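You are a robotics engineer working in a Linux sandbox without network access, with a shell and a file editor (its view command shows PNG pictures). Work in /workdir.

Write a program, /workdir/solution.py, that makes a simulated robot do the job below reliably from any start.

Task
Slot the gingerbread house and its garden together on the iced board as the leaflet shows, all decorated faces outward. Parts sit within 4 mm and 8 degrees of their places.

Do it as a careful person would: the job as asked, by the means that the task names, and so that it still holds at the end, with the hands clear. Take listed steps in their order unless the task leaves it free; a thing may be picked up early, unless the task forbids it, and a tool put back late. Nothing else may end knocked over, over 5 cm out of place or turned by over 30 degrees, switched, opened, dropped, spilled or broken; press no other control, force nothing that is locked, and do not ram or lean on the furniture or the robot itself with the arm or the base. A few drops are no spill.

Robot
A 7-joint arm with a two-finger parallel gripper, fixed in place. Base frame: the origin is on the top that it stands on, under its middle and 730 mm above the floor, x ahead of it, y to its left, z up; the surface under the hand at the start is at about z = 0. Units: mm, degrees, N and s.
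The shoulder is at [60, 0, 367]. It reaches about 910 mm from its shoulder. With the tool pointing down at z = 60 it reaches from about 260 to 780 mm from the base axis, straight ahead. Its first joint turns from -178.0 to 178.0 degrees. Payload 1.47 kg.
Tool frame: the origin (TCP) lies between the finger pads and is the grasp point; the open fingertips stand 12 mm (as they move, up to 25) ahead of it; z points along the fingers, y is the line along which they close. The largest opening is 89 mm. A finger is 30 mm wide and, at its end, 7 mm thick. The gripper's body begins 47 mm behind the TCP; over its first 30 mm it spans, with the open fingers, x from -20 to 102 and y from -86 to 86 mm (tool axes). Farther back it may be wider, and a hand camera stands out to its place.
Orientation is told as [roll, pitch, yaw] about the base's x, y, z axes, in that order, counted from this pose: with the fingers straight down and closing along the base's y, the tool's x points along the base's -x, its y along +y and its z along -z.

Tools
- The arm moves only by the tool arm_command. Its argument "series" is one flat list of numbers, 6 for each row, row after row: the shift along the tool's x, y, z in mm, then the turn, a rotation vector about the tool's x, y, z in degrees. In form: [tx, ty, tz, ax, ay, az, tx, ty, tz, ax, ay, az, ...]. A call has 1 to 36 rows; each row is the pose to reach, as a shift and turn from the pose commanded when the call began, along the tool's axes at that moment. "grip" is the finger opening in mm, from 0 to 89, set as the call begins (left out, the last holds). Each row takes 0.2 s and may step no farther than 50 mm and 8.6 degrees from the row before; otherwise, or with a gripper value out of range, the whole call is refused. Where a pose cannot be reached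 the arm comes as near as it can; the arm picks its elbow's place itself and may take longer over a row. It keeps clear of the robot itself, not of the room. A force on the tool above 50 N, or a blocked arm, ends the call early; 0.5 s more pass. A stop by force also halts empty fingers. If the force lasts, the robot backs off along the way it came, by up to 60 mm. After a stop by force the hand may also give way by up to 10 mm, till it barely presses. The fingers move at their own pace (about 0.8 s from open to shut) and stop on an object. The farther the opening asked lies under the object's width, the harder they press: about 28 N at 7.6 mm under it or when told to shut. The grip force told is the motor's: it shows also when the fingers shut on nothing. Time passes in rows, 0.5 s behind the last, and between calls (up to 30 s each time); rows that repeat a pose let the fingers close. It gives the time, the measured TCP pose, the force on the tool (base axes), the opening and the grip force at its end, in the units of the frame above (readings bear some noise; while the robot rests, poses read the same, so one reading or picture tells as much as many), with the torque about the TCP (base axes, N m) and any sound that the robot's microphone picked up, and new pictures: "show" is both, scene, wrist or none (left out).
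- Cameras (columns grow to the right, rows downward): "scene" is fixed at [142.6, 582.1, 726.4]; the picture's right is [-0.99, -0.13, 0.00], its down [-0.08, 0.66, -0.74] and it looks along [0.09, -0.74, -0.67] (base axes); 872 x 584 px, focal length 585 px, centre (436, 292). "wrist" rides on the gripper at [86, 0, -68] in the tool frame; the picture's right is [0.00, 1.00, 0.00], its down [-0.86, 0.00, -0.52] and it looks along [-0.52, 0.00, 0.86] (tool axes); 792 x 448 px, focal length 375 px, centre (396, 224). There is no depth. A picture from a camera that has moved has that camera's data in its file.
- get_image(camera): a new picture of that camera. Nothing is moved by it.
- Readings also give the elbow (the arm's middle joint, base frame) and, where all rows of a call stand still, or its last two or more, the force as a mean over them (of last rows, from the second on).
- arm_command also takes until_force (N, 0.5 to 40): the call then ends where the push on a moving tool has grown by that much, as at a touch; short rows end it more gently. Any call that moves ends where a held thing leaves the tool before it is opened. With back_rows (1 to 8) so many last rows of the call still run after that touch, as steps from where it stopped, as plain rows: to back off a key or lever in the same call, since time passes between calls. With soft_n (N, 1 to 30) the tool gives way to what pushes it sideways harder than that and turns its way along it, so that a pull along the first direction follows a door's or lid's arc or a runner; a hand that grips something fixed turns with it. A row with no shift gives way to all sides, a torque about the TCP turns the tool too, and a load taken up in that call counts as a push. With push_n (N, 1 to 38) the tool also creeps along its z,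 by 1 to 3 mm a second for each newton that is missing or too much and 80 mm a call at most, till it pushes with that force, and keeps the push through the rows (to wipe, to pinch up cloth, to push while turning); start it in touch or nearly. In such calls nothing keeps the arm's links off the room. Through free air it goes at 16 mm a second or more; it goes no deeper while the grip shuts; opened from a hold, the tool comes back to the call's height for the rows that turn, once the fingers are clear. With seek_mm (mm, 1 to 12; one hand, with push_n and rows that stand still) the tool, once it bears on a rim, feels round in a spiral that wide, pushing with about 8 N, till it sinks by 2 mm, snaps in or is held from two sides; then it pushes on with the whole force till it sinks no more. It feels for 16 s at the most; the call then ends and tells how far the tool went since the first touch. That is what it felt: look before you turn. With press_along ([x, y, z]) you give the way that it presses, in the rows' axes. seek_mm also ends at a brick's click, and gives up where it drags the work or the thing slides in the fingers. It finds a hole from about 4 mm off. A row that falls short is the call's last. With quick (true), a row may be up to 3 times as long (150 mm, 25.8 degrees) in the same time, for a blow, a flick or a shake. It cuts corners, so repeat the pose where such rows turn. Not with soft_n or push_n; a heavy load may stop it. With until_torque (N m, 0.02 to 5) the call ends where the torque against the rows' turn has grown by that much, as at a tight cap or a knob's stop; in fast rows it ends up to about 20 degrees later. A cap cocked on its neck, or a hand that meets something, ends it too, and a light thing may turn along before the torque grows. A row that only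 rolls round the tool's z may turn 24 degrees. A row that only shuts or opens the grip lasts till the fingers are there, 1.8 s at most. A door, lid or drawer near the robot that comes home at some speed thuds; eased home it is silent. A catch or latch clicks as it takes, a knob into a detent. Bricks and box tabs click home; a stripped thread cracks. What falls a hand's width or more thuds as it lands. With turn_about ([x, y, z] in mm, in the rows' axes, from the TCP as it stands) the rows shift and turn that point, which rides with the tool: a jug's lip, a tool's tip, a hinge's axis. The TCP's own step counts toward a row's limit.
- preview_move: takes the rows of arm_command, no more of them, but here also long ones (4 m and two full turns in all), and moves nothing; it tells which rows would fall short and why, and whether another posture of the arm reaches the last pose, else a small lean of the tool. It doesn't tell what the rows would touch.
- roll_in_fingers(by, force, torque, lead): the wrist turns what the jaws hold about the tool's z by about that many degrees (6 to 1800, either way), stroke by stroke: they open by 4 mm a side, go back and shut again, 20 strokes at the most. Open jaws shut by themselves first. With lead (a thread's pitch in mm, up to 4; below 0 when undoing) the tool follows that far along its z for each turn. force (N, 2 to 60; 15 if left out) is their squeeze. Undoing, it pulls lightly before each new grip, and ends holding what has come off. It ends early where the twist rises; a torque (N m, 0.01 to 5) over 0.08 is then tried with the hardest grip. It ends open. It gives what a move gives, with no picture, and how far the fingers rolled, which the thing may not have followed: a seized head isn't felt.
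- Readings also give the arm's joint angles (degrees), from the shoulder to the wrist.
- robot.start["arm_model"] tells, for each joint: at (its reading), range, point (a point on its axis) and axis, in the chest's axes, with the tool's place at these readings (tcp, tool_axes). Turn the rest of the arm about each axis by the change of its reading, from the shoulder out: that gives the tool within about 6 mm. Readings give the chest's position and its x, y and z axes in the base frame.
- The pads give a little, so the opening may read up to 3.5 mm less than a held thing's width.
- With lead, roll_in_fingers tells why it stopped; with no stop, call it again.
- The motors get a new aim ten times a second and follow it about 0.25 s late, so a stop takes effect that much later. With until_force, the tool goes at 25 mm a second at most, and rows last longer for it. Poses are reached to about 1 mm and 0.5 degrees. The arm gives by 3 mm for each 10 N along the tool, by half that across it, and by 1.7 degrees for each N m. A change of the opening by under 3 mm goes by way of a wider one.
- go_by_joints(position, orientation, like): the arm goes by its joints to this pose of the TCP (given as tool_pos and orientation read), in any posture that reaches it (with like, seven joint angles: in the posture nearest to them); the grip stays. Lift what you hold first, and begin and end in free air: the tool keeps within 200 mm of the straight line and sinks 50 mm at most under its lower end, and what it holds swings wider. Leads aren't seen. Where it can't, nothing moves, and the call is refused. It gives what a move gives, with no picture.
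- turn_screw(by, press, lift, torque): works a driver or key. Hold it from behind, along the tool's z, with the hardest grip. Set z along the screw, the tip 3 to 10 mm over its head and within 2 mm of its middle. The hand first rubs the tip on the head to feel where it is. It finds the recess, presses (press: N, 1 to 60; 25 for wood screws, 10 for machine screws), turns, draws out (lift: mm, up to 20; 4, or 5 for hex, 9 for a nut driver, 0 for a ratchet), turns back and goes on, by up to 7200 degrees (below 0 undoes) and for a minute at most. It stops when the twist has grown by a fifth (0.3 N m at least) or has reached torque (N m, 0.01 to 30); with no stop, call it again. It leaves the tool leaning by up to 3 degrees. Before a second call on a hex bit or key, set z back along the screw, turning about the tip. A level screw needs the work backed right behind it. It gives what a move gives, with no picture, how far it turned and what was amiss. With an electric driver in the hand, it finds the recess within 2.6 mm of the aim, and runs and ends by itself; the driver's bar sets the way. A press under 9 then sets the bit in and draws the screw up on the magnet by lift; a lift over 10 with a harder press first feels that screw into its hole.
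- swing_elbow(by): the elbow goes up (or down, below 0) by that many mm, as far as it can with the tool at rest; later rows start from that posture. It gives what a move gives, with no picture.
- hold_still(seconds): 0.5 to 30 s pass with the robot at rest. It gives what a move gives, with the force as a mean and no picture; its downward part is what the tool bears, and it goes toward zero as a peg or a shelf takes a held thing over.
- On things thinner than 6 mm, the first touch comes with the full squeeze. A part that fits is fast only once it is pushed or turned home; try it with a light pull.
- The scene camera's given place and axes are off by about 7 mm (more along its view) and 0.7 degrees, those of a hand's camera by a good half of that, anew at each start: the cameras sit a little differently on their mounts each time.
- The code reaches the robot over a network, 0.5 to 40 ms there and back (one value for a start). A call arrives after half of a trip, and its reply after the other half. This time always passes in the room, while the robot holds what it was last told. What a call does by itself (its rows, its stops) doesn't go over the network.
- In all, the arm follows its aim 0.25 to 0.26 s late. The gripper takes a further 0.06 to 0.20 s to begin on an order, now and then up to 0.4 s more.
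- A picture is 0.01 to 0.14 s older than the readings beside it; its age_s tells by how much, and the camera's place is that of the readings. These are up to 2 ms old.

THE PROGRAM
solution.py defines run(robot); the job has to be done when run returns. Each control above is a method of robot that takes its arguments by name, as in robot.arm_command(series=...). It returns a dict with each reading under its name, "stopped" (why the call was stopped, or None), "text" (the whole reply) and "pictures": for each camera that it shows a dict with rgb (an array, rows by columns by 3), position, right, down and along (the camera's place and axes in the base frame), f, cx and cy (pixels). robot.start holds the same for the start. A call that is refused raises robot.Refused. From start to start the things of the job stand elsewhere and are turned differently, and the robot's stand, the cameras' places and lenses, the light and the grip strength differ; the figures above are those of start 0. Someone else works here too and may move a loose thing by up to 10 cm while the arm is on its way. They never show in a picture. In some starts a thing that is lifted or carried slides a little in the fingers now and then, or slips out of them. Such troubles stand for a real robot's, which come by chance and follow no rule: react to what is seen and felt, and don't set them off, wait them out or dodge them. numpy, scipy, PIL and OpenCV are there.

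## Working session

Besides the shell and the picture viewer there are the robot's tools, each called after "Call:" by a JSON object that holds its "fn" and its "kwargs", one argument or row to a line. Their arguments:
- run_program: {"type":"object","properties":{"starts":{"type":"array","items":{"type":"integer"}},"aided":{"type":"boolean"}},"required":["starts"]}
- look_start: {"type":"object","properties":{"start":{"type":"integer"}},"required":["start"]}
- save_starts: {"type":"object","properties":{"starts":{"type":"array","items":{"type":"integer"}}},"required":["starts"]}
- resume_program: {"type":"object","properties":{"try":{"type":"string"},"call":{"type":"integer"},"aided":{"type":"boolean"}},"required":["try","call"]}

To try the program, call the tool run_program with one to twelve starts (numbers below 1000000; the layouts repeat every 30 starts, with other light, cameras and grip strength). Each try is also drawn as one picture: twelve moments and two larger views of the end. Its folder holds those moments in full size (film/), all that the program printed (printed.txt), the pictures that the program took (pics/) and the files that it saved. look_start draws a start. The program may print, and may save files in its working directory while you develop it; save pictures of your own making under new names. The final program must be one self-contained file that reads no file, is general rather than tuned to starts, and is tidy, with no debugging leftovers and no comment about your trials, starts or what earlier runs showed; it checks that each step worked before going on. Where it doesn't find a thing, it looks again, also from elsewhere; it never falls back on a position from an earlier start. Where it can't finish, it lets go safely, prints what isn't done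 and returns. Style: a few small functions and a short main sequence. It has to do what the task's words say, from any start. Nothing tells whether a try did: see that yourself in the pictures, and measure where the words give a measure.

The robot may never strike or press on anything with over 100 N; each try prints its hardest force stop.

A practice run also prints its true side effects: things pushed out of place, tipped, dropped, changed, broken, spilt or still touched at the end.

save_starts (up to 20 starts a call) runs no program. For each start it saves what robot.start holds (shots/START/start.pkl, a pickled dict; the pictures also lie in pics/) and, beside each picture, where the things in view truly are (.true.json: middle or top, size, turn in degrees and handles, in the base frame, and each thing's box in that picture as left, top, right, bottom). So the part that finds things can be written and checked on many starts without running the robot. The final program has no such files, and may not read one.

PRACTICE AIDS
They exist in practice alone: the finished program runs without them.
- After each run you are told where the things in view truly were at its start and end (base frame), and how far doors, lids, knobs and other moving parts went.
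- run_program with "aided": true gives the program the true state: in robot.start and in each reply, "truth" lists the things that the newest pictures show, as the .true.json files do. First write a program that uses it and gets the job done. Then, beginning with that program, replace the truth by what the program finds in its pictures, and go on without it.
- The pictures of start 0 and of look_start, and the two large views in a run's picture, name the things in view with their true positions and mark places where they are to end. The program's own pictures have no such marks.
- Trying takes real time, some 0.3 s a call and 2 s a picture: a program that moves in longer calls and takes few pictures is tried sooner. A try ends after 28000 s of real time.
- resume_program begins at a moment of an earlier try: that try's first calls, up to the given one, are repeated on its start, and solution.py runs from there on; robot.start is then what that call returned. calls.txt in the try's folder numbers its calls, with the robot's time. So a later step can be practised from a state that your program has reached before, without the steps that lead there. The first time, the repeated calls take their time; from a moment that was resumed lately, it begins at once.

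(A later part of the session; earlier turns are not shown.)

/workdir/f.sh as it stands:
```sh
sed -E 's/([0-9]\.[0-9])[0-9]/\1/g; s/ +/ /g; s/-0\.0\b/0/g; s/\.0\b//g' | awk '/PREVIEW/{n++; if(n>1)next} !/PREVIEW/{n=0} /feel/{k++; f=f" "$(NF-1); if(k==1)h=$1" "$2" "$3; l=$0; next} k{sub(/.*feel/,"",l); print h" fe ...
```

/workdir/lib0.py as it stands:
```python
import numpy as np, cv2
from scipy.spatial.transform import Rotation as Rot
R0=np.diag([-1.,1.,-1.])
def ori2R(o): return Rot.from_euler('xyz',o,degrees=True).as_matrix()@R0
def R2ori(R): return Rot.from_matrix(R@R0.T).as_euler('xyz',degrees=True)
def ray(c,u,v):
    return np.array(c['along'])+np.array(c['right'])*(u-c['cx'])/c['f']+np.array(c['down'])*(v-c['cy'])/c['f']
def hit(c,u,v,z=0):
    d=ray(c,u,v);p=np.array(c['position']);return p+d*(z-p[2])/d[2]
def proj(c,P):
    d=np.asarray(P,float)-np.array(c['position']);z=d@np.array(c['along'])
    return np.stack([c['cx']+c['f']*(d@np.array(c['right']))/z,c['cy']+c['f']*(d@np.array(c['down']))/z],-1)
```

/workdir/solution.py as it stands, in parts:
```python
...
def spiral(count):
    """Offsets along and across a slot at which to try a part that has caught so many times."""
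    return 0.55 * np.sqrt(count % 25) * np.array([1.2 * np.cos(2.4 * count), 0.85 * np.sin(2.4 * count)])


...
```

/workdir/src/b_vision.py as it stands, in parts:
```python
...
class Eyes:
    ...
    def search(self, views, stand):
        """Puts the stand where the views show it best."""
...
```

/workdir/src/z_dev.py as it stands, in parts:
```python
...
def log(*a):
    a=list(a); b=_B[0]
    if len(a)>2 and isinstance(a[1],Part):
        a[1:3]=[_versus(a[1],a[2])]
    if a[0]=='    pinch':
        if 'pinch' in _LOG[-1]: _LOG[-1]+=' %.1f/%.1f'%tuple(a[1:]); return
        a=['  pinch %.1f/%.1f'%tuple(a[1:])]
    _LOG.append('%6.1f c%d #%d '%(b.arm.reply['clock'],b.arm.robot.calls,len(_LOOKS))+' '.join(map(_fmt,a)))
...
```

```bash
cd /workdir && echo 61; grep -A400 "right roof plan" runs/038_start61/log.txt | grep -v -E "pinch|grasp|there" | sh f.sh 130 | head -22; echo; echo droops 036; grep -h " droop " runs/036*/log.txt | awk '{printf "%s ", $NF}'; echo; echo 038; for s in 115 116 69 89 70 76 64 197; do grep -h " droop " runs/038_start$s/log.txt | head -4| awk '{printf "%s ", $NF}'; echo -n "| "; done; echo; grep -h " high " runs/038*/log.txt | awk '{print $(NF-1), substr($NF,1,3)}' | sort | uniq -c | tr '\n' ';'
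```

```text
61
 423 c303 #38 right roof plan 0 lean [33 0]
 429.3 c308 #39 high large rack True 1
 431.2 c310 #40 sight large rack 0.9 [0.7 0.3 0.1]
 494.3 c371 #41 shift true[-0.6 -0.9 0] yaw 0 tilt 1
 506.2 c373 #41 FAULT moved board
 520.2 c379 #42 high board True 0
 527.4 c383 #43 find again board 0.9 [-69.2 -49.6 2]
 537.6 c388 #44 high board True 1
 543.1 c390 #45 sight board 0.8 [-0.6 0.1 -0.1]
 543.1 c390 #45 held true[10.6 2.9 -40.2] yaw 30 tilt 69 4.4
 543.1 c391 #45 droop true[0.5 2.9 -17.1] yaw 11 tilt 69 -21.4
 553.8 c398 #46 hook true[1.2 -6.6 -20.2] yaw 15 tilt 55 False 4.3 5.7
 560.4 c401 #47 sight board 0.9 [0 0.2 0]
 560.4 c401 #47 held true[1.8 3.1 -21] yaw 14 tilt 63 5
 560.4 c402 #47 droop true[-0.9 3.1 -2.5] yaw -0 tilt 63 -37.1
 564.4 c406 #47 STOP stopped in row 12: the arm was blocked (hand on something outside); the commande [-0.6 -0.2 0]
 569.5 c407 #48 hook true[-1.2 -1.2 -6.1] yaw 3 tilt 57 False 4.3 4.3
 575.1 c410 #49 sight board 0.9 [0.4 0.1 -0.1]
 575.1 c410 #49 held true[-0.1 4.2 -8.7] yaw 2 tilt 61 4.8
 575.1 c411 #49 droop true[-0.4 4.2 -4.9] yaw -0 tilt 61 -40.3
 575.1 c412 #49 STOP stopped in row 13: the arm was blocked (hand on something outside); the commande [-0.2 0.3 -0.3]
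 579.4 c415 #49 STOP stopped in row 19: the arm was blocked (hand on something outside); the commande [-0.6 0.3 0]

droops 036
-1.40 -8.20 -2.10 -2.30 -3.10 -3.70 -1.90 -2.00 -0.20 -2.80 -0.70 -2.40 -6.80 -5.40 -2.80 -7.30 -0.50 -2.00 -11.70 -22.80 -0.80 -2.60 -1.90 
038
-3.10 -20.60 | 0.10 -2.40 | -1.40 -3.70 | -3.20 -10.00 | -7.90 -14.10 -12.50 | -2.90 -7.60 | -10.80 -15.90 -18.60 -17.90 | -4.20 -9.10 -9.10 -9.50 | 
      4 False 0.0;      2 False 0.9;      2 False 1.0;      4 True 0.0;      1 True 0.1;      1 True 0.4;      2 True 0.5;      3 True 0.7;     13 True 0.8;    232 True 0.9;     44 True 1.0;
```

```bash
cd /workdir && cat > t45.py <<'E'
import re,glob,sys,numpy as np
for f in sorted(glob.glob(sys.argv[1])):
    s=int(re.search(r'start(\d+)',f).group(1)); name=None; first=False; out=[]; roofs=[]; fault=False; np_=[]; fe=[]
    for l in open(f):
        m=re.search(r'#\d+ (.*) plan \d',l)
        if m: name=m.group(1)
        if ' pinch ' in l: n=l.count('/'); np_.append(n)
        if ' grasp ' in l: first=True; fault=False; F=l.split()[-1]; fe.append(0)
        if ' feel ' in l and fe: fe[-1]+=1
        if 'FAULT' in l and 'moved' not in l: fault=True
        m=re.search(r'held true\[(.*)\] yaw (\S+) tilt (\S+)',l)
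        if m and first and not fault:
            v=np.array(m.group(1).split(),float); t=float(m.group(3))
            if t<30:
                first=False
                if abs(v).max()>2.2 or t>2.5: out.append('%s%s t%d'%(name.split()[-1][:3],v,t))
        m=re.search(r'droop true\[(.*)\] yaw (\S+) tilt (\S+) (\S+)',l)
        if m and first: first=False; roofs.append('%s(F%s n%d err%s)'%(m.group(4),F[:3],n,m.group(1).split()[2]))
    print(s,'L%d'%(s%30),'pinch %.0f'%np.mean(np_),'feel %.1f/%d'%(np.mean(fe),max(fe)),*roofs,*out)
E
python3 t45.py 'runs/03[68]*/log.txt'
```

```text
60 L0 pinch 9 feel 3.1/11 -1.40(F4.4 n20 err0.8) -8.20(F4.6 n14 err-0.8)
67 L7 pinch 8 feel 2.5/6 -2.10(F4.2 n29 err0.4) -2.30(F4.5 n20 err-0.9)
71 L11 pinch 9 feel 3.4/11 -3.10(F4.5 n13 err1.6) -3.70(F4.9 n28 err1.2)
73 L13 pinch 9 feel 2.9/9 -1.90(F4.2 n23 err0.1) -2.00(F4.6 n26 err0.4) sno[ 0.3 -0.1  0.6] t3
74 L14 pinch 8 feel 2.0/6 -0.20(F4.8 n29 err-0.4) -2.80(F4.3 n14 err-0.1)
75 L15 pinch 11 feel 2.2/6 -0.70(F4.5 n28 err0.9) -2.40(F4.4 n38 err0.9) sno[-0.1 -0.4  0.6] t3
79 L19 pinch 8 feel 4.2/26 -6.80(F4.6 n14 err0.8) -5.40(F4.1 n33 err0.8)
81 L21 pinch 9 feel 1.7/4 -2.80(F4.7 n21 err1.3) -7.30(F4.6 n12 err0.3)
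82 L22 pinch 9 feel 10.2/88 -0.50(F4.5 n14 err-0.9) -2.00(F4.2 n30 err0.4) sno[ 1.8 -0.4  0.1] t3
85 L25 pinch 23 feel 3.3/9 -11.70(F3.4 n79 err1.1) -22.80(F4.1 n54 err-1.3)
86 L26 pinch 8 feel 1.3/4 -0.80(F4.4 n15 err1.7)
88 L28 pinch 7 feel 4.4/29 -2.60(F4.1 n25 err0.9) -1.90(F4.5 n10 err0.5)
115 L25 pinch 16 feel 4.2/26 -3.10(F3.9 n39 err-0.3) -20.60(F4.0 n44 err0.6)
116 L26 pinch 10 feel 3.4/12 0.10(F4.5 n40 err-1.2) -2.40(F4.6 n23 err-0.2)
197 L17 pinch 21 feel 61.6/425 -4.20(F3.9 n65 err1.6) -9.10(F4.5 n37 err-0.7)
61 L1 pinch 13 feel 67.8/402 -21.40(F4.3 n29 err-17.1)
64 L4 pinch 34 feel 87.8/690 -10.80(F3.5 n78 err0.0) -15.90(F3.8 n99 err-12.7)
65 L5 pinch 11 feel 40.4/316
68 L8 pinch 15 feel 73.7/432
69 L9 pinch 9 feel 2.0/7 -1.40(F4.8 n21 err0.4) -3.70(F4.5 n20 err1.4)
70 L10 pinch 8 feel 15.3/184 -7.90(F4.6 n24 err7.2) -12.50(F4.7 n15 err0.7)
76 L16 pinch 10 feel 5.5/54 -2.90(F4.4 n25 err-0.1) -7.60(F4.5 n15 err-1.4)
78 L18 pinch 12 feel 197.0/391
89 L29 pinch 12 feel 3.9/32 -3.20(F4.2 n24 err-0.3) -10.00(F4.1 n40 err-1.2)
```

```bash
cd /workdir && for r in 036_start82 038_start76 038_start89 036_start88 036_start79 038_start115; do echo == $r $(head -3 runs/$r/log.txt | grep survey | cut -c14-90); grep -v -E "pinch|grasp|there|high|PREVIEW" runs/$r/log.txt | sh f.sh 400 | awk '/plan/{p=$4" "$5} /sight/{s=$0} /held/{h=$0} /feel x([2-9][0-9]|1[5-9]|[0-9][0-9][0-9]):/{sub(/.*sight/,"",s); sub(/.*held/,"",h); sub(/.*feel/,"feel"); print p, s, h; print "   " $0; w=1; next} w&&/feel|placed/{sub(/^[^ ]* ?[^ ]* c[0-9]* #[0-9]*/,""); print "    >"$0; if(/placed/)w=0}' | cut -c1-260; done; grep -h -B2 " high .*True 0.[4-7]" runs/038*/log.txt | grep -E "high|FAULT" | cut -c1-60
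```

```text
== 036_start82 survey [-0.39 2.28 -2.70 0.19 0.30 -0.21] [0.91 0.88 0.82]
left roof  large rack 0.9 [0.1 0.1 0]  true[1.6 0.1 -0.1] yaw -0 tilt 0 3.5
   feel x27: 6 6 15 14 14 14 14 14 14 14 15 15 15 15 15 15 15 15 14 14 14 15 14 14 14 14 13 last [1.6 1.3] 13 24
left roof  large rack 1 [0 0 0]  true[3.1 -0.5 0.2] yaw -0 tilt 5 3.6
   feel x25: 14 13 13 13 13 14 13 13 13 14 13 13 13 13 13 13 12 13 13 12 12 12 12 12 11 last [1.6 1.9] 11 24
left roof  large rack 0.9 [0 -0.1 0]  true[2.4 0.3 -1.6] yaw 0 tilt 5 3.4
   feel x25: 11 11 11 11 11 11 11 11 11 11 11 11 11 11 11 11 10 11 11 10 11 10 10 10 10 last [1.6 1.9] 10 24
    > feel x11: 15 14 16 17 15 18 17 16 18 16 19 last [0.8 -1.3] 19 24
    > placed true[-0.9 0 0] yaw -0 tilt 0 True
right fence  board 0.7 [-1.2 0.7 0]  - 3.5
   feel x22: 7 8 8 7 11 7 8 8 8 11 8 9 10 11 14 10 16 14 17 15 11 21 last [-2.2 0.3] 21 23
    > placed - True
snowman plan  board 0.8 [0.1 -0.2 0]  true[1.8 -0.4 0.1] yaw -0 tilt 3 4.1
   feel x23: 8 8 11 10 10 9 9 8 8 7 9 9 10 7 9 7 8 9 7 8 7 8 22 last [-2.5 1.2] 22 23
    > placed true[1.7 0.3 0] yaw -0 tilt 0 True
== 038_start76 survey [-1.92 -0.59 2.23 0.24 -0.36 -0.15] [0.89 0.85 0.87]
right fence  board 0.7 [-2.3 -0.4 0]  - 3.2
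   feel x29: 9 6 7 13 15 14 12 12 8 7 9 6 12 9 7 13 9 9 10 8 10 9 10 12 10 13 11 12 15 last [0.3 1.8] 15 23
right fence  board 0.6 [0 0 0]  - 3.8
   feel x25: 14 14 12 15 14 13 15 14 14 15 17 14 15 13 17 13 14 15 15 14 14 15 16 15 18 last [1.6 1.9] 18 23
    > placed - True
== 038_start89 survey [1.13 1.21 -4.64 0.34 0.14 -0.10] [0.95 0.84 0.91]
right fence  board 0.8 [-1.4 0 -0.2]  - 3.7
   feel x30: 10 8 10 10 9 9 10 9 12 11 14 12 11 13 12 12 14 12 14 14 16 16 15 17 15 17 17 17 17 18 last [-3.7 -1] 18 23
    > placed - True
== 036_start88 survey [3.90 0.53 8.73 -0.01 -0.01 0.10] [0.89 0.74 0.89]
left fence  board 0.8 [-0.2 0 -0.1]  true[0.2 -0.4 -0.1] yaw -0 tilt 0 3.6
   feel x25: 8 8 8 9 7 7 8 8 9 7 8 7 7 10 9 8 9 7 10 9 8 9 8 8 8 last [1.6 1.9] 8 23
    > feel x4: 11 12 10 22 last [0.7 0.6] 22 23
    > placed true[1.3 0.7 0] yaw -0 tilt 0 True
== 036_start79 survey [1.93 -0.95 1.51 0.33 0.09 0.40] [0.94 0.87 0.91]
right forked  board 0.9 [-2.4 0.3 -0.1]  true[0.1 -0.1 0.3] yaw -0 tilt 0 3.8
   feel x25: 7 9 8 9 7 10 9 8 10 7 11 9 7 9 8 6 10 7 10 10 10 10 8 7 9 last [1.6 1.9] 9 23
    > feel x1: 22 last [0 0] 22 23
    > placed true[0.9 1.5 0.5] yaw 0 tilt 0 True
== 038_start115 survey [-1.12 -1.27 -0.00 -0.18 0.04 -0.11] [0.92 0.82 0.88]
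snowman plan  board 0.8 [-0.3 0.1 0.2]  true[0.3 -0.1 0.4] yaw -0 tilt 2 3.8
   feel x25: 10 9 8 10 9 10 9 8 9 9 9 11 8 7 9 8 9 9 9 9 9 7 10 9 9 last [1.6 1.9] 9 23
    > feel x1: 22 last [0 0] 22 23
    > placed true[0.2 0.2 0] yaw 0 tilt 0 True
 549.6 c402 #38   high board True 0.72
 640.8 c499 #40   high board True 0.59
 553.5 c402 #38   high board True 0.42
 571.3 c411 #40   high board True 0.51
 910.9 c683 #66   high board True 0.78
 535.8 c398 #38   high board True 0.79
```

```bash
cd /workdir && cat > t46.py <<'E'
import re,glob,sys,numpy as np,collections
D=collections.defaultdict(list); T=[]
for f in sorted(glob.glob(sys.argv[1])):
    name=None; fault=False; n=0; seq=[]
    for l in open(f):
        m=re.search(r'#\d+ (.*) plan \d',l)
        if m: name=m.group(1); seq=[]
        if ' grasp ' in l: fault=False; seq=[]
        if 'FAULT' in l and 'moved' not in l: fault=True
        if ' droop ' in l: name='hooked'
        m=re.search(r'feel \[(\S+) (\S+)\] (\d+) (\d+)',l)
        if m and not fault:
            x,y,r,L=map(float,m.groups()); seq.append((x,y,r>=L-5))
            if r>=L-5:
                k=name.replace('left ','').replace('right ',''); D[k].append((len(seq),x,y))
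                if k in('wall','forked tree','fence','snowman','gingerbread man'): T+=seq
                seq=[]
for k,v in D.items():
    v=np.array(v); print('%-16s n%3d first %.2f mean %.1f'%(k,len(v),(v[:,0]==1).mean(),v[:,0].mean()),[(int(a),round(b,1),round(c,1)) for a,b,c in v.tolist() if a>6])
E
python3 t46.py 'runs/03[68]*/log.txt'; cat kin.py | head -30
```

```text
wall             n 46 first 0.57 mean 2.2 [(8, -0.8, -1.1), (8, -0.8, -1.1)]
window gable     n 22 first 0.91 mean 1.1 []
door gable       n 23 first 0.91 mean 1.1 []
ridge            n 22 first 0.91 mean 1.1 []
hooked           n 36 first 0.06 mean 4.7 [(9, 1.8, 0.5), (12, 2.5, 1.1)]
roof             n 18 first 0.89 mean 5.9 [(88, 0.9, -1.3)]
chimney          n 17 first 0.94 mean 1.1 []
forked tree      n 33 first 0.33 mean 4.7 [(11, 0.9, -1.3), (9, 1.8, 0.5), (26, 0.0, 0.0), (9, 1.8, 0.5), (12, 0.7, 1.5), (8, -0.8, -1.1), (11, 0.9, -1.3)]
pointed tree     n 34 first 0.97 mean 1.0 []
fence            n 34 first 0.24 mean 7.2 [(11, -1.2, -1.4), (11, 0.9, -1.3), (7, -0.4, 1.1), (22, -2.2, 0.3), (9, 1.8, 0.5), (29, 0.7, 0.6), (9, 1.8, 0.5), (12, 0.4, -1.0), (54, 1.6, 2.0), (30, -3.7, -1.1)]
gingerbread man  n 16 first 0.31 mean 3.4 [(7, -0.4, 1.1), (7, -0.4, 1.1), (7, -0.4, 1.1)]
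snowman          n 16 first 0.12 mean 6.0 [(7, -0.4, 1.1), (23, -2.5, 1.2), (26, 0.0, 0.0)]
board            n 15 first 0.80 mean 1.2 []
small rack       n 10 first 1.00 mean 1.0 []
import numpy as np, pickle
from scipy.spatial.transform import Rotation as Rot
from lib0 import *
def rotm(a,t):
    K=np.array([[0,-a[2],a[1]],[a[2],0,-a[0]],[-a[1],a[0],0]]);return np.eye(3)+np.sin(t)*K+(1-np.cos(t))*K@K
class Kin:
    def __init__(s,start):
        m=start['arm_model'];s.at=np.array(m['at']);s.lim=np.array(m['range']);c=np.array(start['chest position'])
        s.pt=np.array(m['point'])+c;s.ax=np.array(m['axis']);s.ax/=np.linalg.norm(s.ax,axis=1)[:,None];s.tcp=np.array(m['tcp'])+c;s.R=np.array(m['tool_axes']).T
    def fk(s,q):
        R=np.eye(3);t=np.zeros(3);P=[];A=[]
        for i in range(7):
            P.append(R@s.pt[i]+t);A.append(R@s.ax[i])
            r=rotm(s.ax[i],np.radians(q[i]-s.at[i]));t=t+R@(s.pt[i]-r@s.pt[i]);R=R@r
        return R@s.tcp+t,R@s.R,np.array(P),np.array(A)
    def ik(s,p,R,q0,n=100):
        q=np.array(q0,float)
        for _ in range(n):
            pp,RR,P,A=s.fk(q);e=np.r_[p-pp,200*Rot.from_matrix(R@RR.T).as_rotvec()]
            if np.linalg.norm(e)<.05: break
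            J=np.vstack([np.cross(A,pp-P).T,200*A.T]);dq=np.degrees(J.T@np.linalg.solve(J@J.T+100*np.eye(6),e))
            q=np.clip(q+dq*min(1,15/abs(dq).max()),s.lim[:,0]+1,s.lim[:,1]-1)
        return q,np.linalg.norm(e)
if __name__=='__main__':
    k=Kin(pickle.load(open('shots/0/start.pkl','rb')))
    np.set_printoptions(precision=1,suppress=True,linewidth=150)
    for q in ([0,0,0,0,0,0,0],[0,0,0,90,0,0,0],[0,0,0,181,0,0,0],[2.4,-77.3,-92.1,180.8,-93.0,67.5,3.4],[95.0,-17.4,-42.7,117.1,-12.1,76.1,146.7]):
        p,R,P,A=k.fk(q);print(q,p,R2ori(R),'elbow',P[3],'wrist',P[4])
    for r in (115,150,250,400,500):
      for z in (80,200,320):
```

```bash
cd /workdir && cat > t47.py <<'E'
import numpy as np
from solution import spiral
rng=np.random.default_rng(0)
G=np.mgrid[-9:9.1:.3,-3:3.1:.3].reshape(2,-1).T
def sim(kind,t,N=150):
    odds=(1+((G/[1.5,1.1])**2).sum(axis=1)/kind[1])**-kind[2] if kind[0]=='b' else None
    for n in range(N):
        if kind[0]=='s': o=spiral(n%25)+[(0,0,4.5,-4.5,9,-9)[n//25],0]
        else: o=G[odds.argmax()]
        a=o+rng.normal(0,.5,2)
        if (abs(a-t)<[.7,.55]).all(): return n+1
        if kind[0]=='b': odds=odds*(1-kind[3]*np.exp(-((G-a)**2).sum(axis=1)/2/kind[4]**2))
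    return N
for name,draw in (('usual',lambda:rng.normal(0,[.9,.7])),('wide',lambda:rng.normal(0,[1.8,.9])),('slid',lambda:rng.normal([5,0],[1,.7]))):
    T=[draw() for _ in range(600)]
    for k in (('s',),('b',4,3,.55,.7),('b',4,3,.7,.8),('b',2,2,.7,.8),('b',2,2,.55,.7)):
        n=np.array([sim(k,t) for t in T]); print(name,k,'mean %.1f >12 %.3f >25 %.3f >50 %.3f >149 %.3f'%(n.mean(),(n>12).mean(),(n>25).mean(),(n>50).mean(),(n>149).mean()))
E
python3 t47.py
```

```text
usual ('s',) mean 9.5 >12 0.198 >25 0.128 >50 0.015 >149 0.013
usual ('b', 4, 3, 0.55, 0.7) mean 5.6 >12 0.110 >25 0.020 >50 0.002 >149 0.000
usual ('b', 4, 3, 0.7, 0.8) mean 7.3 >12 0.150 >25 0.050 >50 0.015 >149 0.000
usual ('b', 2, 2, 0.7, 0.8) mean 7.8 >12 0.135 >25 0.057 >50 0.023 >149 0.003
usual ('b', 2, 2, 0.55, 0.7) mean 5.5 >12 0.093 >25 0.023 >50 0.003 >149 0.000
wide ('s',) mean 20.2 >12 0.403 >25 0.243 >50 0.108 >149 0.030
wide ('b', 4, 3, 0.55, 0.7) mean 13.7 >12 0.333 >25 0.163 >50 0.048 >149 0.002
wide ('b', 4, 3, 0.7, 0.8) mean 14.5 >12 0.332 >25 0.153 >50 0.048 >149 0.008
wide ('b', 2, 2, 0.7, 0.8) mean 15.0 >12 0.348 >25 0.170 >50 0.055 >149 0.008
wide ('b', 2, 2, 0.55, 0.7) mean 14.3 >12 0.353 >25 0.155 >50 0.043 >149 0.005
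slid ('s',) mean 62.3 >12 0.997 >25 0.933 >50 0.897 >149 0.083
slid ('b', 4, 3, 0.55, 0.7) mean 85.2 >12 0.988 >25 0.957 >50 0.783 >149 0.098
slid ('b', 4, 3, 0.7, 0.8) mean 64.8 >12 0.987 >25 0.907 >50 0.583 >149 0.068
slid ('b', 2, 2, 0.7, 0.8) mean 67.1 >12 0.987 >25 0.890 >50 0.570 >149 0.078
slid ('b', 2, 2, 0.55, 0.7) mean 78.8 >12 0.993 >25 0.957 >50 0.757 >149 0.080
```

```bash
cd /workdir && cat src/x_pinch.py | tail -22 | cut -c1-220; for d in runs/03[34]*; do echo $d; cut -c1-200 $d/printed.txt | head -4; done 2>/dev/null | head -50; echo; grep -l "crash" runs/*/log.txt runs/*/printed.txt 2>/dev/null | tr '\n' ' '; grep -h " pinch " runs/03[68]*/log.txt | tr ' ' '\n' | awk -F/ 'NF==2&&$2>6.5{printf "%s ",$0}'; python3 - <<'E'
import sys; sys.argv=['','runs/03[68]*/log.txt']
import io,contextlib
with contextlib.redirect_stdout(io.StringIO()): exec(open('t46.py').read())
v=np.array(D['hooked']); print('\n',v[:,1:].mean(0),v[:,1:].std(0))
E
```

```text
def _run(robot):
    b=Builder(robot); arm=b.arm; D=[]; shut=arm.grip(0)['grip_force']; log('shut',shut); arm.grip(89)
    b.survey(); rng=np.random.default_rng(int(abs(robot.start['joint angles'][0])*100))
    try:
      for idx in (0,1,2,3,8,10):
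        part=b.parts[idx]; stand=part.stand
        b.stage(stand)
        plan=b.choose(part,stand.place@part.seat,stand,upright_plans(part,[part.seat],12))
        if not plan: continue
        try: b.approach(stand,part.seat,plan)
        except Trouble: continue
        t=stand.place@part.seat@plan.grasp; arm.follow([shifted(t,[0,0,70])])
        if arm.follow([t],5,until_force=3.5):
            for k in range(48):
                if k%8==7: arm.grip(15); arm.follow([t])
                pre=rng.uniform(12,14); r0=arm.grip(pre)
                ask=(7.45,7.35,7.25,7.15)[k%4]; r1=arm.grip(ask); crash='crash' in r1['text']
                D.append(dict(name=part.name,k=k,pre=pre,ask=ask,w0=r0['grip_width'],w=r1['grip_width'],f=r1['grip_force'],crash=crash,shut=shut,dt=r1['clock']-r0['clock'],err=to_twist(inv(t)@arm.at),F=r1['contact_force'
                if crash: break
        arm.grip(15); arm.rise(100,20)
        if len(D)>=240: break
    finally: pickle.dump(D,open('grip.pkl','wb')); log('n',len(D),'shut',shut,'full',[(d['ask'],d['f'],d['crash']) for d in D if d['f']>7 or d['crash']])
runs/033_start0
cpu 19 clock 741.3 last:  741.3 c714 #15 n 256 shut 22.40 full [[7.15 19.50 False] [7.15 19.40 True]]
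runs/033_start1
cpu 18 clock 683.3 last:  683.3 c656 #14 n 240 shut 14.50 full [[7.25 15.80 False] [7.15 16.90 False] [7.15 15.90 False]]
runs/033_start14
cpu 18 clock 691.1 last:  691.1 c648 #14 n 240 shut 15.90 full []
runs/033_start17
cpu 18 clock 688.5 last:  688.5 c644 #14 n 240 shut 18.50 full [[7.15 15.80 False] [7.15 16.70 False] [7.15 17.80 False]]
runs/033_start2
cpu 18 clock 698.8 last:  698.8 c658 #14 n 240 shut 19.10 full []
runs/033_start20
cpu 19 clock 738.3 last:  738.3 c718 #15 n 264 shut 21.80 full [[7.15 21.10 True]]
runs/033_start3
cpu 19 clock 786.0 last:  786.0 c744 #15 n 272 shut 20.10 full [[7.15 7.30 True] [7.15 20.80 False] [7.15 20.10 False] [7.15 21.20 False]]
runs/033_start4
cpu 19 clock 679.7 last:  679.7 c648 #14 n 240 shut 22.50 full []
runs/033_start44
cpu 18 clock 700.0 last:  700.0 c648 #14 n 240 shut 20.60 full [[7.15 19.80 False]]
runs/033_start55
cpu 18 clock 688.0 last:  688.0 c662 #14 n 240 shut 23.00 full []
runs/033_start6
cpu 18 clock 685.2 last:  685.2 c648 #14 n 240 shut 15.90 full []
runs/033_start7
cpu 18 clock 673.9 last:  673.9 c648 #14 n 240 shut 15.30 full [[7.15 15.50 False]]
runs/034_start14
cpu 17 clock 239.2 last:  239.2 c176 #16   sight board 0.98 [-0.03 0.12 -0.15]
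runs/034_start7
cpu 17 clock 243.6 last:  243.6 c176 #16   sight board 0.98 [0.07 0.32 -0.04]

runs/017_start19/log.txt runs/017_start26/log.txt runs/018_start107/log.txt runs/018_start137/log.txt runs/018_start17/log.txt runs/020_start0/log.txt runs/020_start17/log.txt runs/020_start19/log.txt runs/020_start20/log.txt runs/020_start4/log.txt runs/020_start6/log.txt runs/032_start51/log.txt runs/032_start55/log.txt runs/033_start0/log.txt runs/033_start20/log.txt runs/033_start3/log.txt runs/036_start86/log.txt runs/009_start17/printed.txt 
 [0.57472222 0.0275    ] [0.60849307 0.61659628]
```

```bash
cd /workdir && for r in 020_start6 020_start17 018_start17 018_start107 018_start137 017_start26 032_start51 032_start55; do echo "== $r"; grep -B2 -A1 -m1 crash runs/$r/log.txt | rev | cut -c1-110 | rev; done; echo; grep -A3 -E "roof plan" runs/038_start64/log.txt | grep -c pinch; grep " pinch " runs/038_start64/log.txt | sed -n '6p;8p' | cut -c1-900
```

```text
== 020_start6
== 020_start17
== 018_start17
== 018_start107
== 018_start137
== 017_start26
== 032_start51
== 032_start55

0
 459.9 c335 #38   pinch 9.7/0.1 8.7/0.1 7.9/0.5 8.3/0.0 8.1/1.0 8.1/0.0 7.9/1.6 7.9/0.3 7.9/1.7 7.9/0.0 7.9/0.6 8.2/0.0 8.0/2.9 8.1/0.5 8.1/1.9 7.8/0.1 7.8/0.0 8.2/3.1 8.2/0.4 8.2/0.0 8.0/3.1 8.2/0.1 8.0/0.0 8.3/3.4 8.1/0.1 8.5/0.0 8.3/2.3 7.9/0.1 8.2/0.1 7.8/2.6 8.1/2.0 8.0/0.3 7.9/0.0 8.0/2.7 8.0/1.7 8.2/0.1 8.0/0.1 7.9/3.5 8.1/0.4 8.0/1.7 8.1/0.2 7.7/0.1 8.2/3.0 8.0/0.3 8.0/0.0 8.0/3.5 8.1/0.4 8.1/2.2 8.2/0.0 8.1/0.1 8.2/3.1 7.7/0.3 7.8/0.1 7.7/2.9 7.9/0.0 8.1/0.9 8.2/0.1 7.9/0.1 7.9/2.8 8.0/0.5 8.2/0.0 8.1/3.0 8.1/2.5 8.1/1.9 7.9/2.4 8.0/0.3 8.1/0.0 7.7/2.1 7.8/0.7 7.8/1.8 8.1/0.8 7.9/0.0 7.9/1.7 7.9/0.2 8.0/0.0 8.0/1.1 7.9/0.0 8.0/3.5
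 811.2 c631 #52   pinch 9.1/0.1 8.5/0.1 8.9/0.0 8.0/0.7 7.9/0.3 8.1/0.0 8.0/0.0 8.1/2.8 8.1/0.0 8.0/0.0 8.4/0.1 8.2/2.4 8.5/0.1 8.2/0.0 8.1/3.0 7.9/0.5 8.0/1.3 7.9/0.2 8.1/0.8 8.3/0.1 7.9/1.6 7.7/0.1 8.1/0.0 7.9/3.3 7.7/0.0 7.9/0.0 7.8/3.4 8.1/0.2 8.0/0.1 8.1/3.6 8.1/0.0 8.0/2.6 7.9/0.4 8.1/0.1 8.3/2.4 7.8/2.4 7.8/0.1 8.1/0.1 8.1/3.6 8.0/2.2 8.0/0.8 8.0/1.4 7.9/2.1 8.3/1.7 8.2/0.2 8.3/1.9 7.7/2.2 8.2/0.7 7.9/0.1 8.1/0.0 8.0/2.9 8.0/0.5 7.8/0.0 7.9/3.1 8.1/0.1 8.1/0.1 8.1/3.4 7.9/0.2 8.0/1.4 8.0/0.5 8.1/0.0 8.2/3.5 8.0/2.8 8.1/2.3 8.2/2.3 7.7/0.0 7.7/2.2 8.0/0.1 8.2/2.4 8.1/0.1 7.9/3.4 8.0/2.4 7.9/0.1 8.0/0.0 7.9/3.0 8.0/2.4 8.0/1.3 7.9/0.0 8.1/1.5 8.0/1.7 7.6/1.8 8.0/0.5 8.0/0.0 7.8/2.1 8.2/1.5 7.9/1.8 8.0/0.3 8.0/0.0 7.8/0.9 8.0/0.0 8.2/2.4 8.2/0.0 8.0/0.2 8.1/3.2 7.8/1.8 8.1/1.8 8.0/0.2 7.9/0.0 8.1/3.8bash: rev: command not found
bash: rev: command not found
bash: rev: command not found
bash: rev: command not found
bash: rev: command not found
bash: rev: command not found
bash: rev: command not found
bash: rev: command not found
bash: rev: command not found
bash: rev: command not found
bash: rev: command not found
bash: rev: command not found
bash: rev: command not found
bash: rev: command not found
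bash: rev: command not found
bash: rev: command not found
```

```bash
cd /workdir && for r in 020_start6 020_start17 018_start17 018_start107 018_start137 017_start26 032_start51 032_start55; do echo "== $r"; grep -B1 -A1 -m1 crash runs/$r/log.txt | python3 -c "
import sys
for l in sys.stdin: print('  ',l.strip()[-100:])"; done
```

```text
== 020_start6
   65.7 #10   sight large rack 0.93 [0.33 0.18 -0.00]
   75.2 #10   HEARD heard: crash
   82.3 #11   sight large rack 0.06 [2.25 0.27 -0.78]
== 020_start17
   62.6 #10   sight large rack 0.93 [0.25 0.24 -0.02]
   97.5 #10   HEARD heard: crash
   104.4 #11   sight large rack 0.81 [0.26 -0.15 0.04]
== 018_start17
   151.0 #10   sight large rack 0.87 [0.32 0.36 0.02]
   160.9 #10   HEARD heard: crash
   168.5 #11   sight large rack 0.06 [-1.39 -0.76 1.07]
== 018_start107
   152.1 #10   sight large rack 0.96 [0.30 0.26 0.03]
   164.1 #10   HEARD heard: crash
   172.0 #11   sight large rack 0.79 [-0.14 -0.00 -0.05]
== 018_start137
   150.7 #10   sight large rack 0.96 [0.36 0.00 0.07]
   225.3 #10   HEARD heard: crash
   233.4 #11   sight large rack 0.79 [0.40 -0.02 -0.09]
== 017_start26
   69.4 #10   sight large rack 0.91 [0.33 0.17 -0.00]
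   80.8 #10   HEARD heard: crash stopped in row 1: the held thing left the tool; the commanded pose
   10   STOP stopped in row 1: the held thing left the tool; the commanded pose is now the measured one
== 032_start51
   0.2 c372 #50   held true[0.5 -0.3 -0.1] yaw -0 tilt 1 [0.02 0.25 -0.02 -0.14 -0.08 -0.44] 0.45 F 2.7
   530.2 c374 #50   HEARD heard: crash, crash stops so far: 1 stopped in row 5: the ar
   short by 5.0 mm and 1.0 degrees) joints allow a turn about the tool's z of: [350.0, 0.0] the forearm
== 032_start55
   129.2 c97 #16   pinch 9.2/0.1 9.3/0.0 8.5/0.0 8.7/0.1 8.0/0.8 8.1/0.5
   141.1 c109 #16   HEARD heard: crash
   142.1 c109 #16   pinch 0.6/0.0
```

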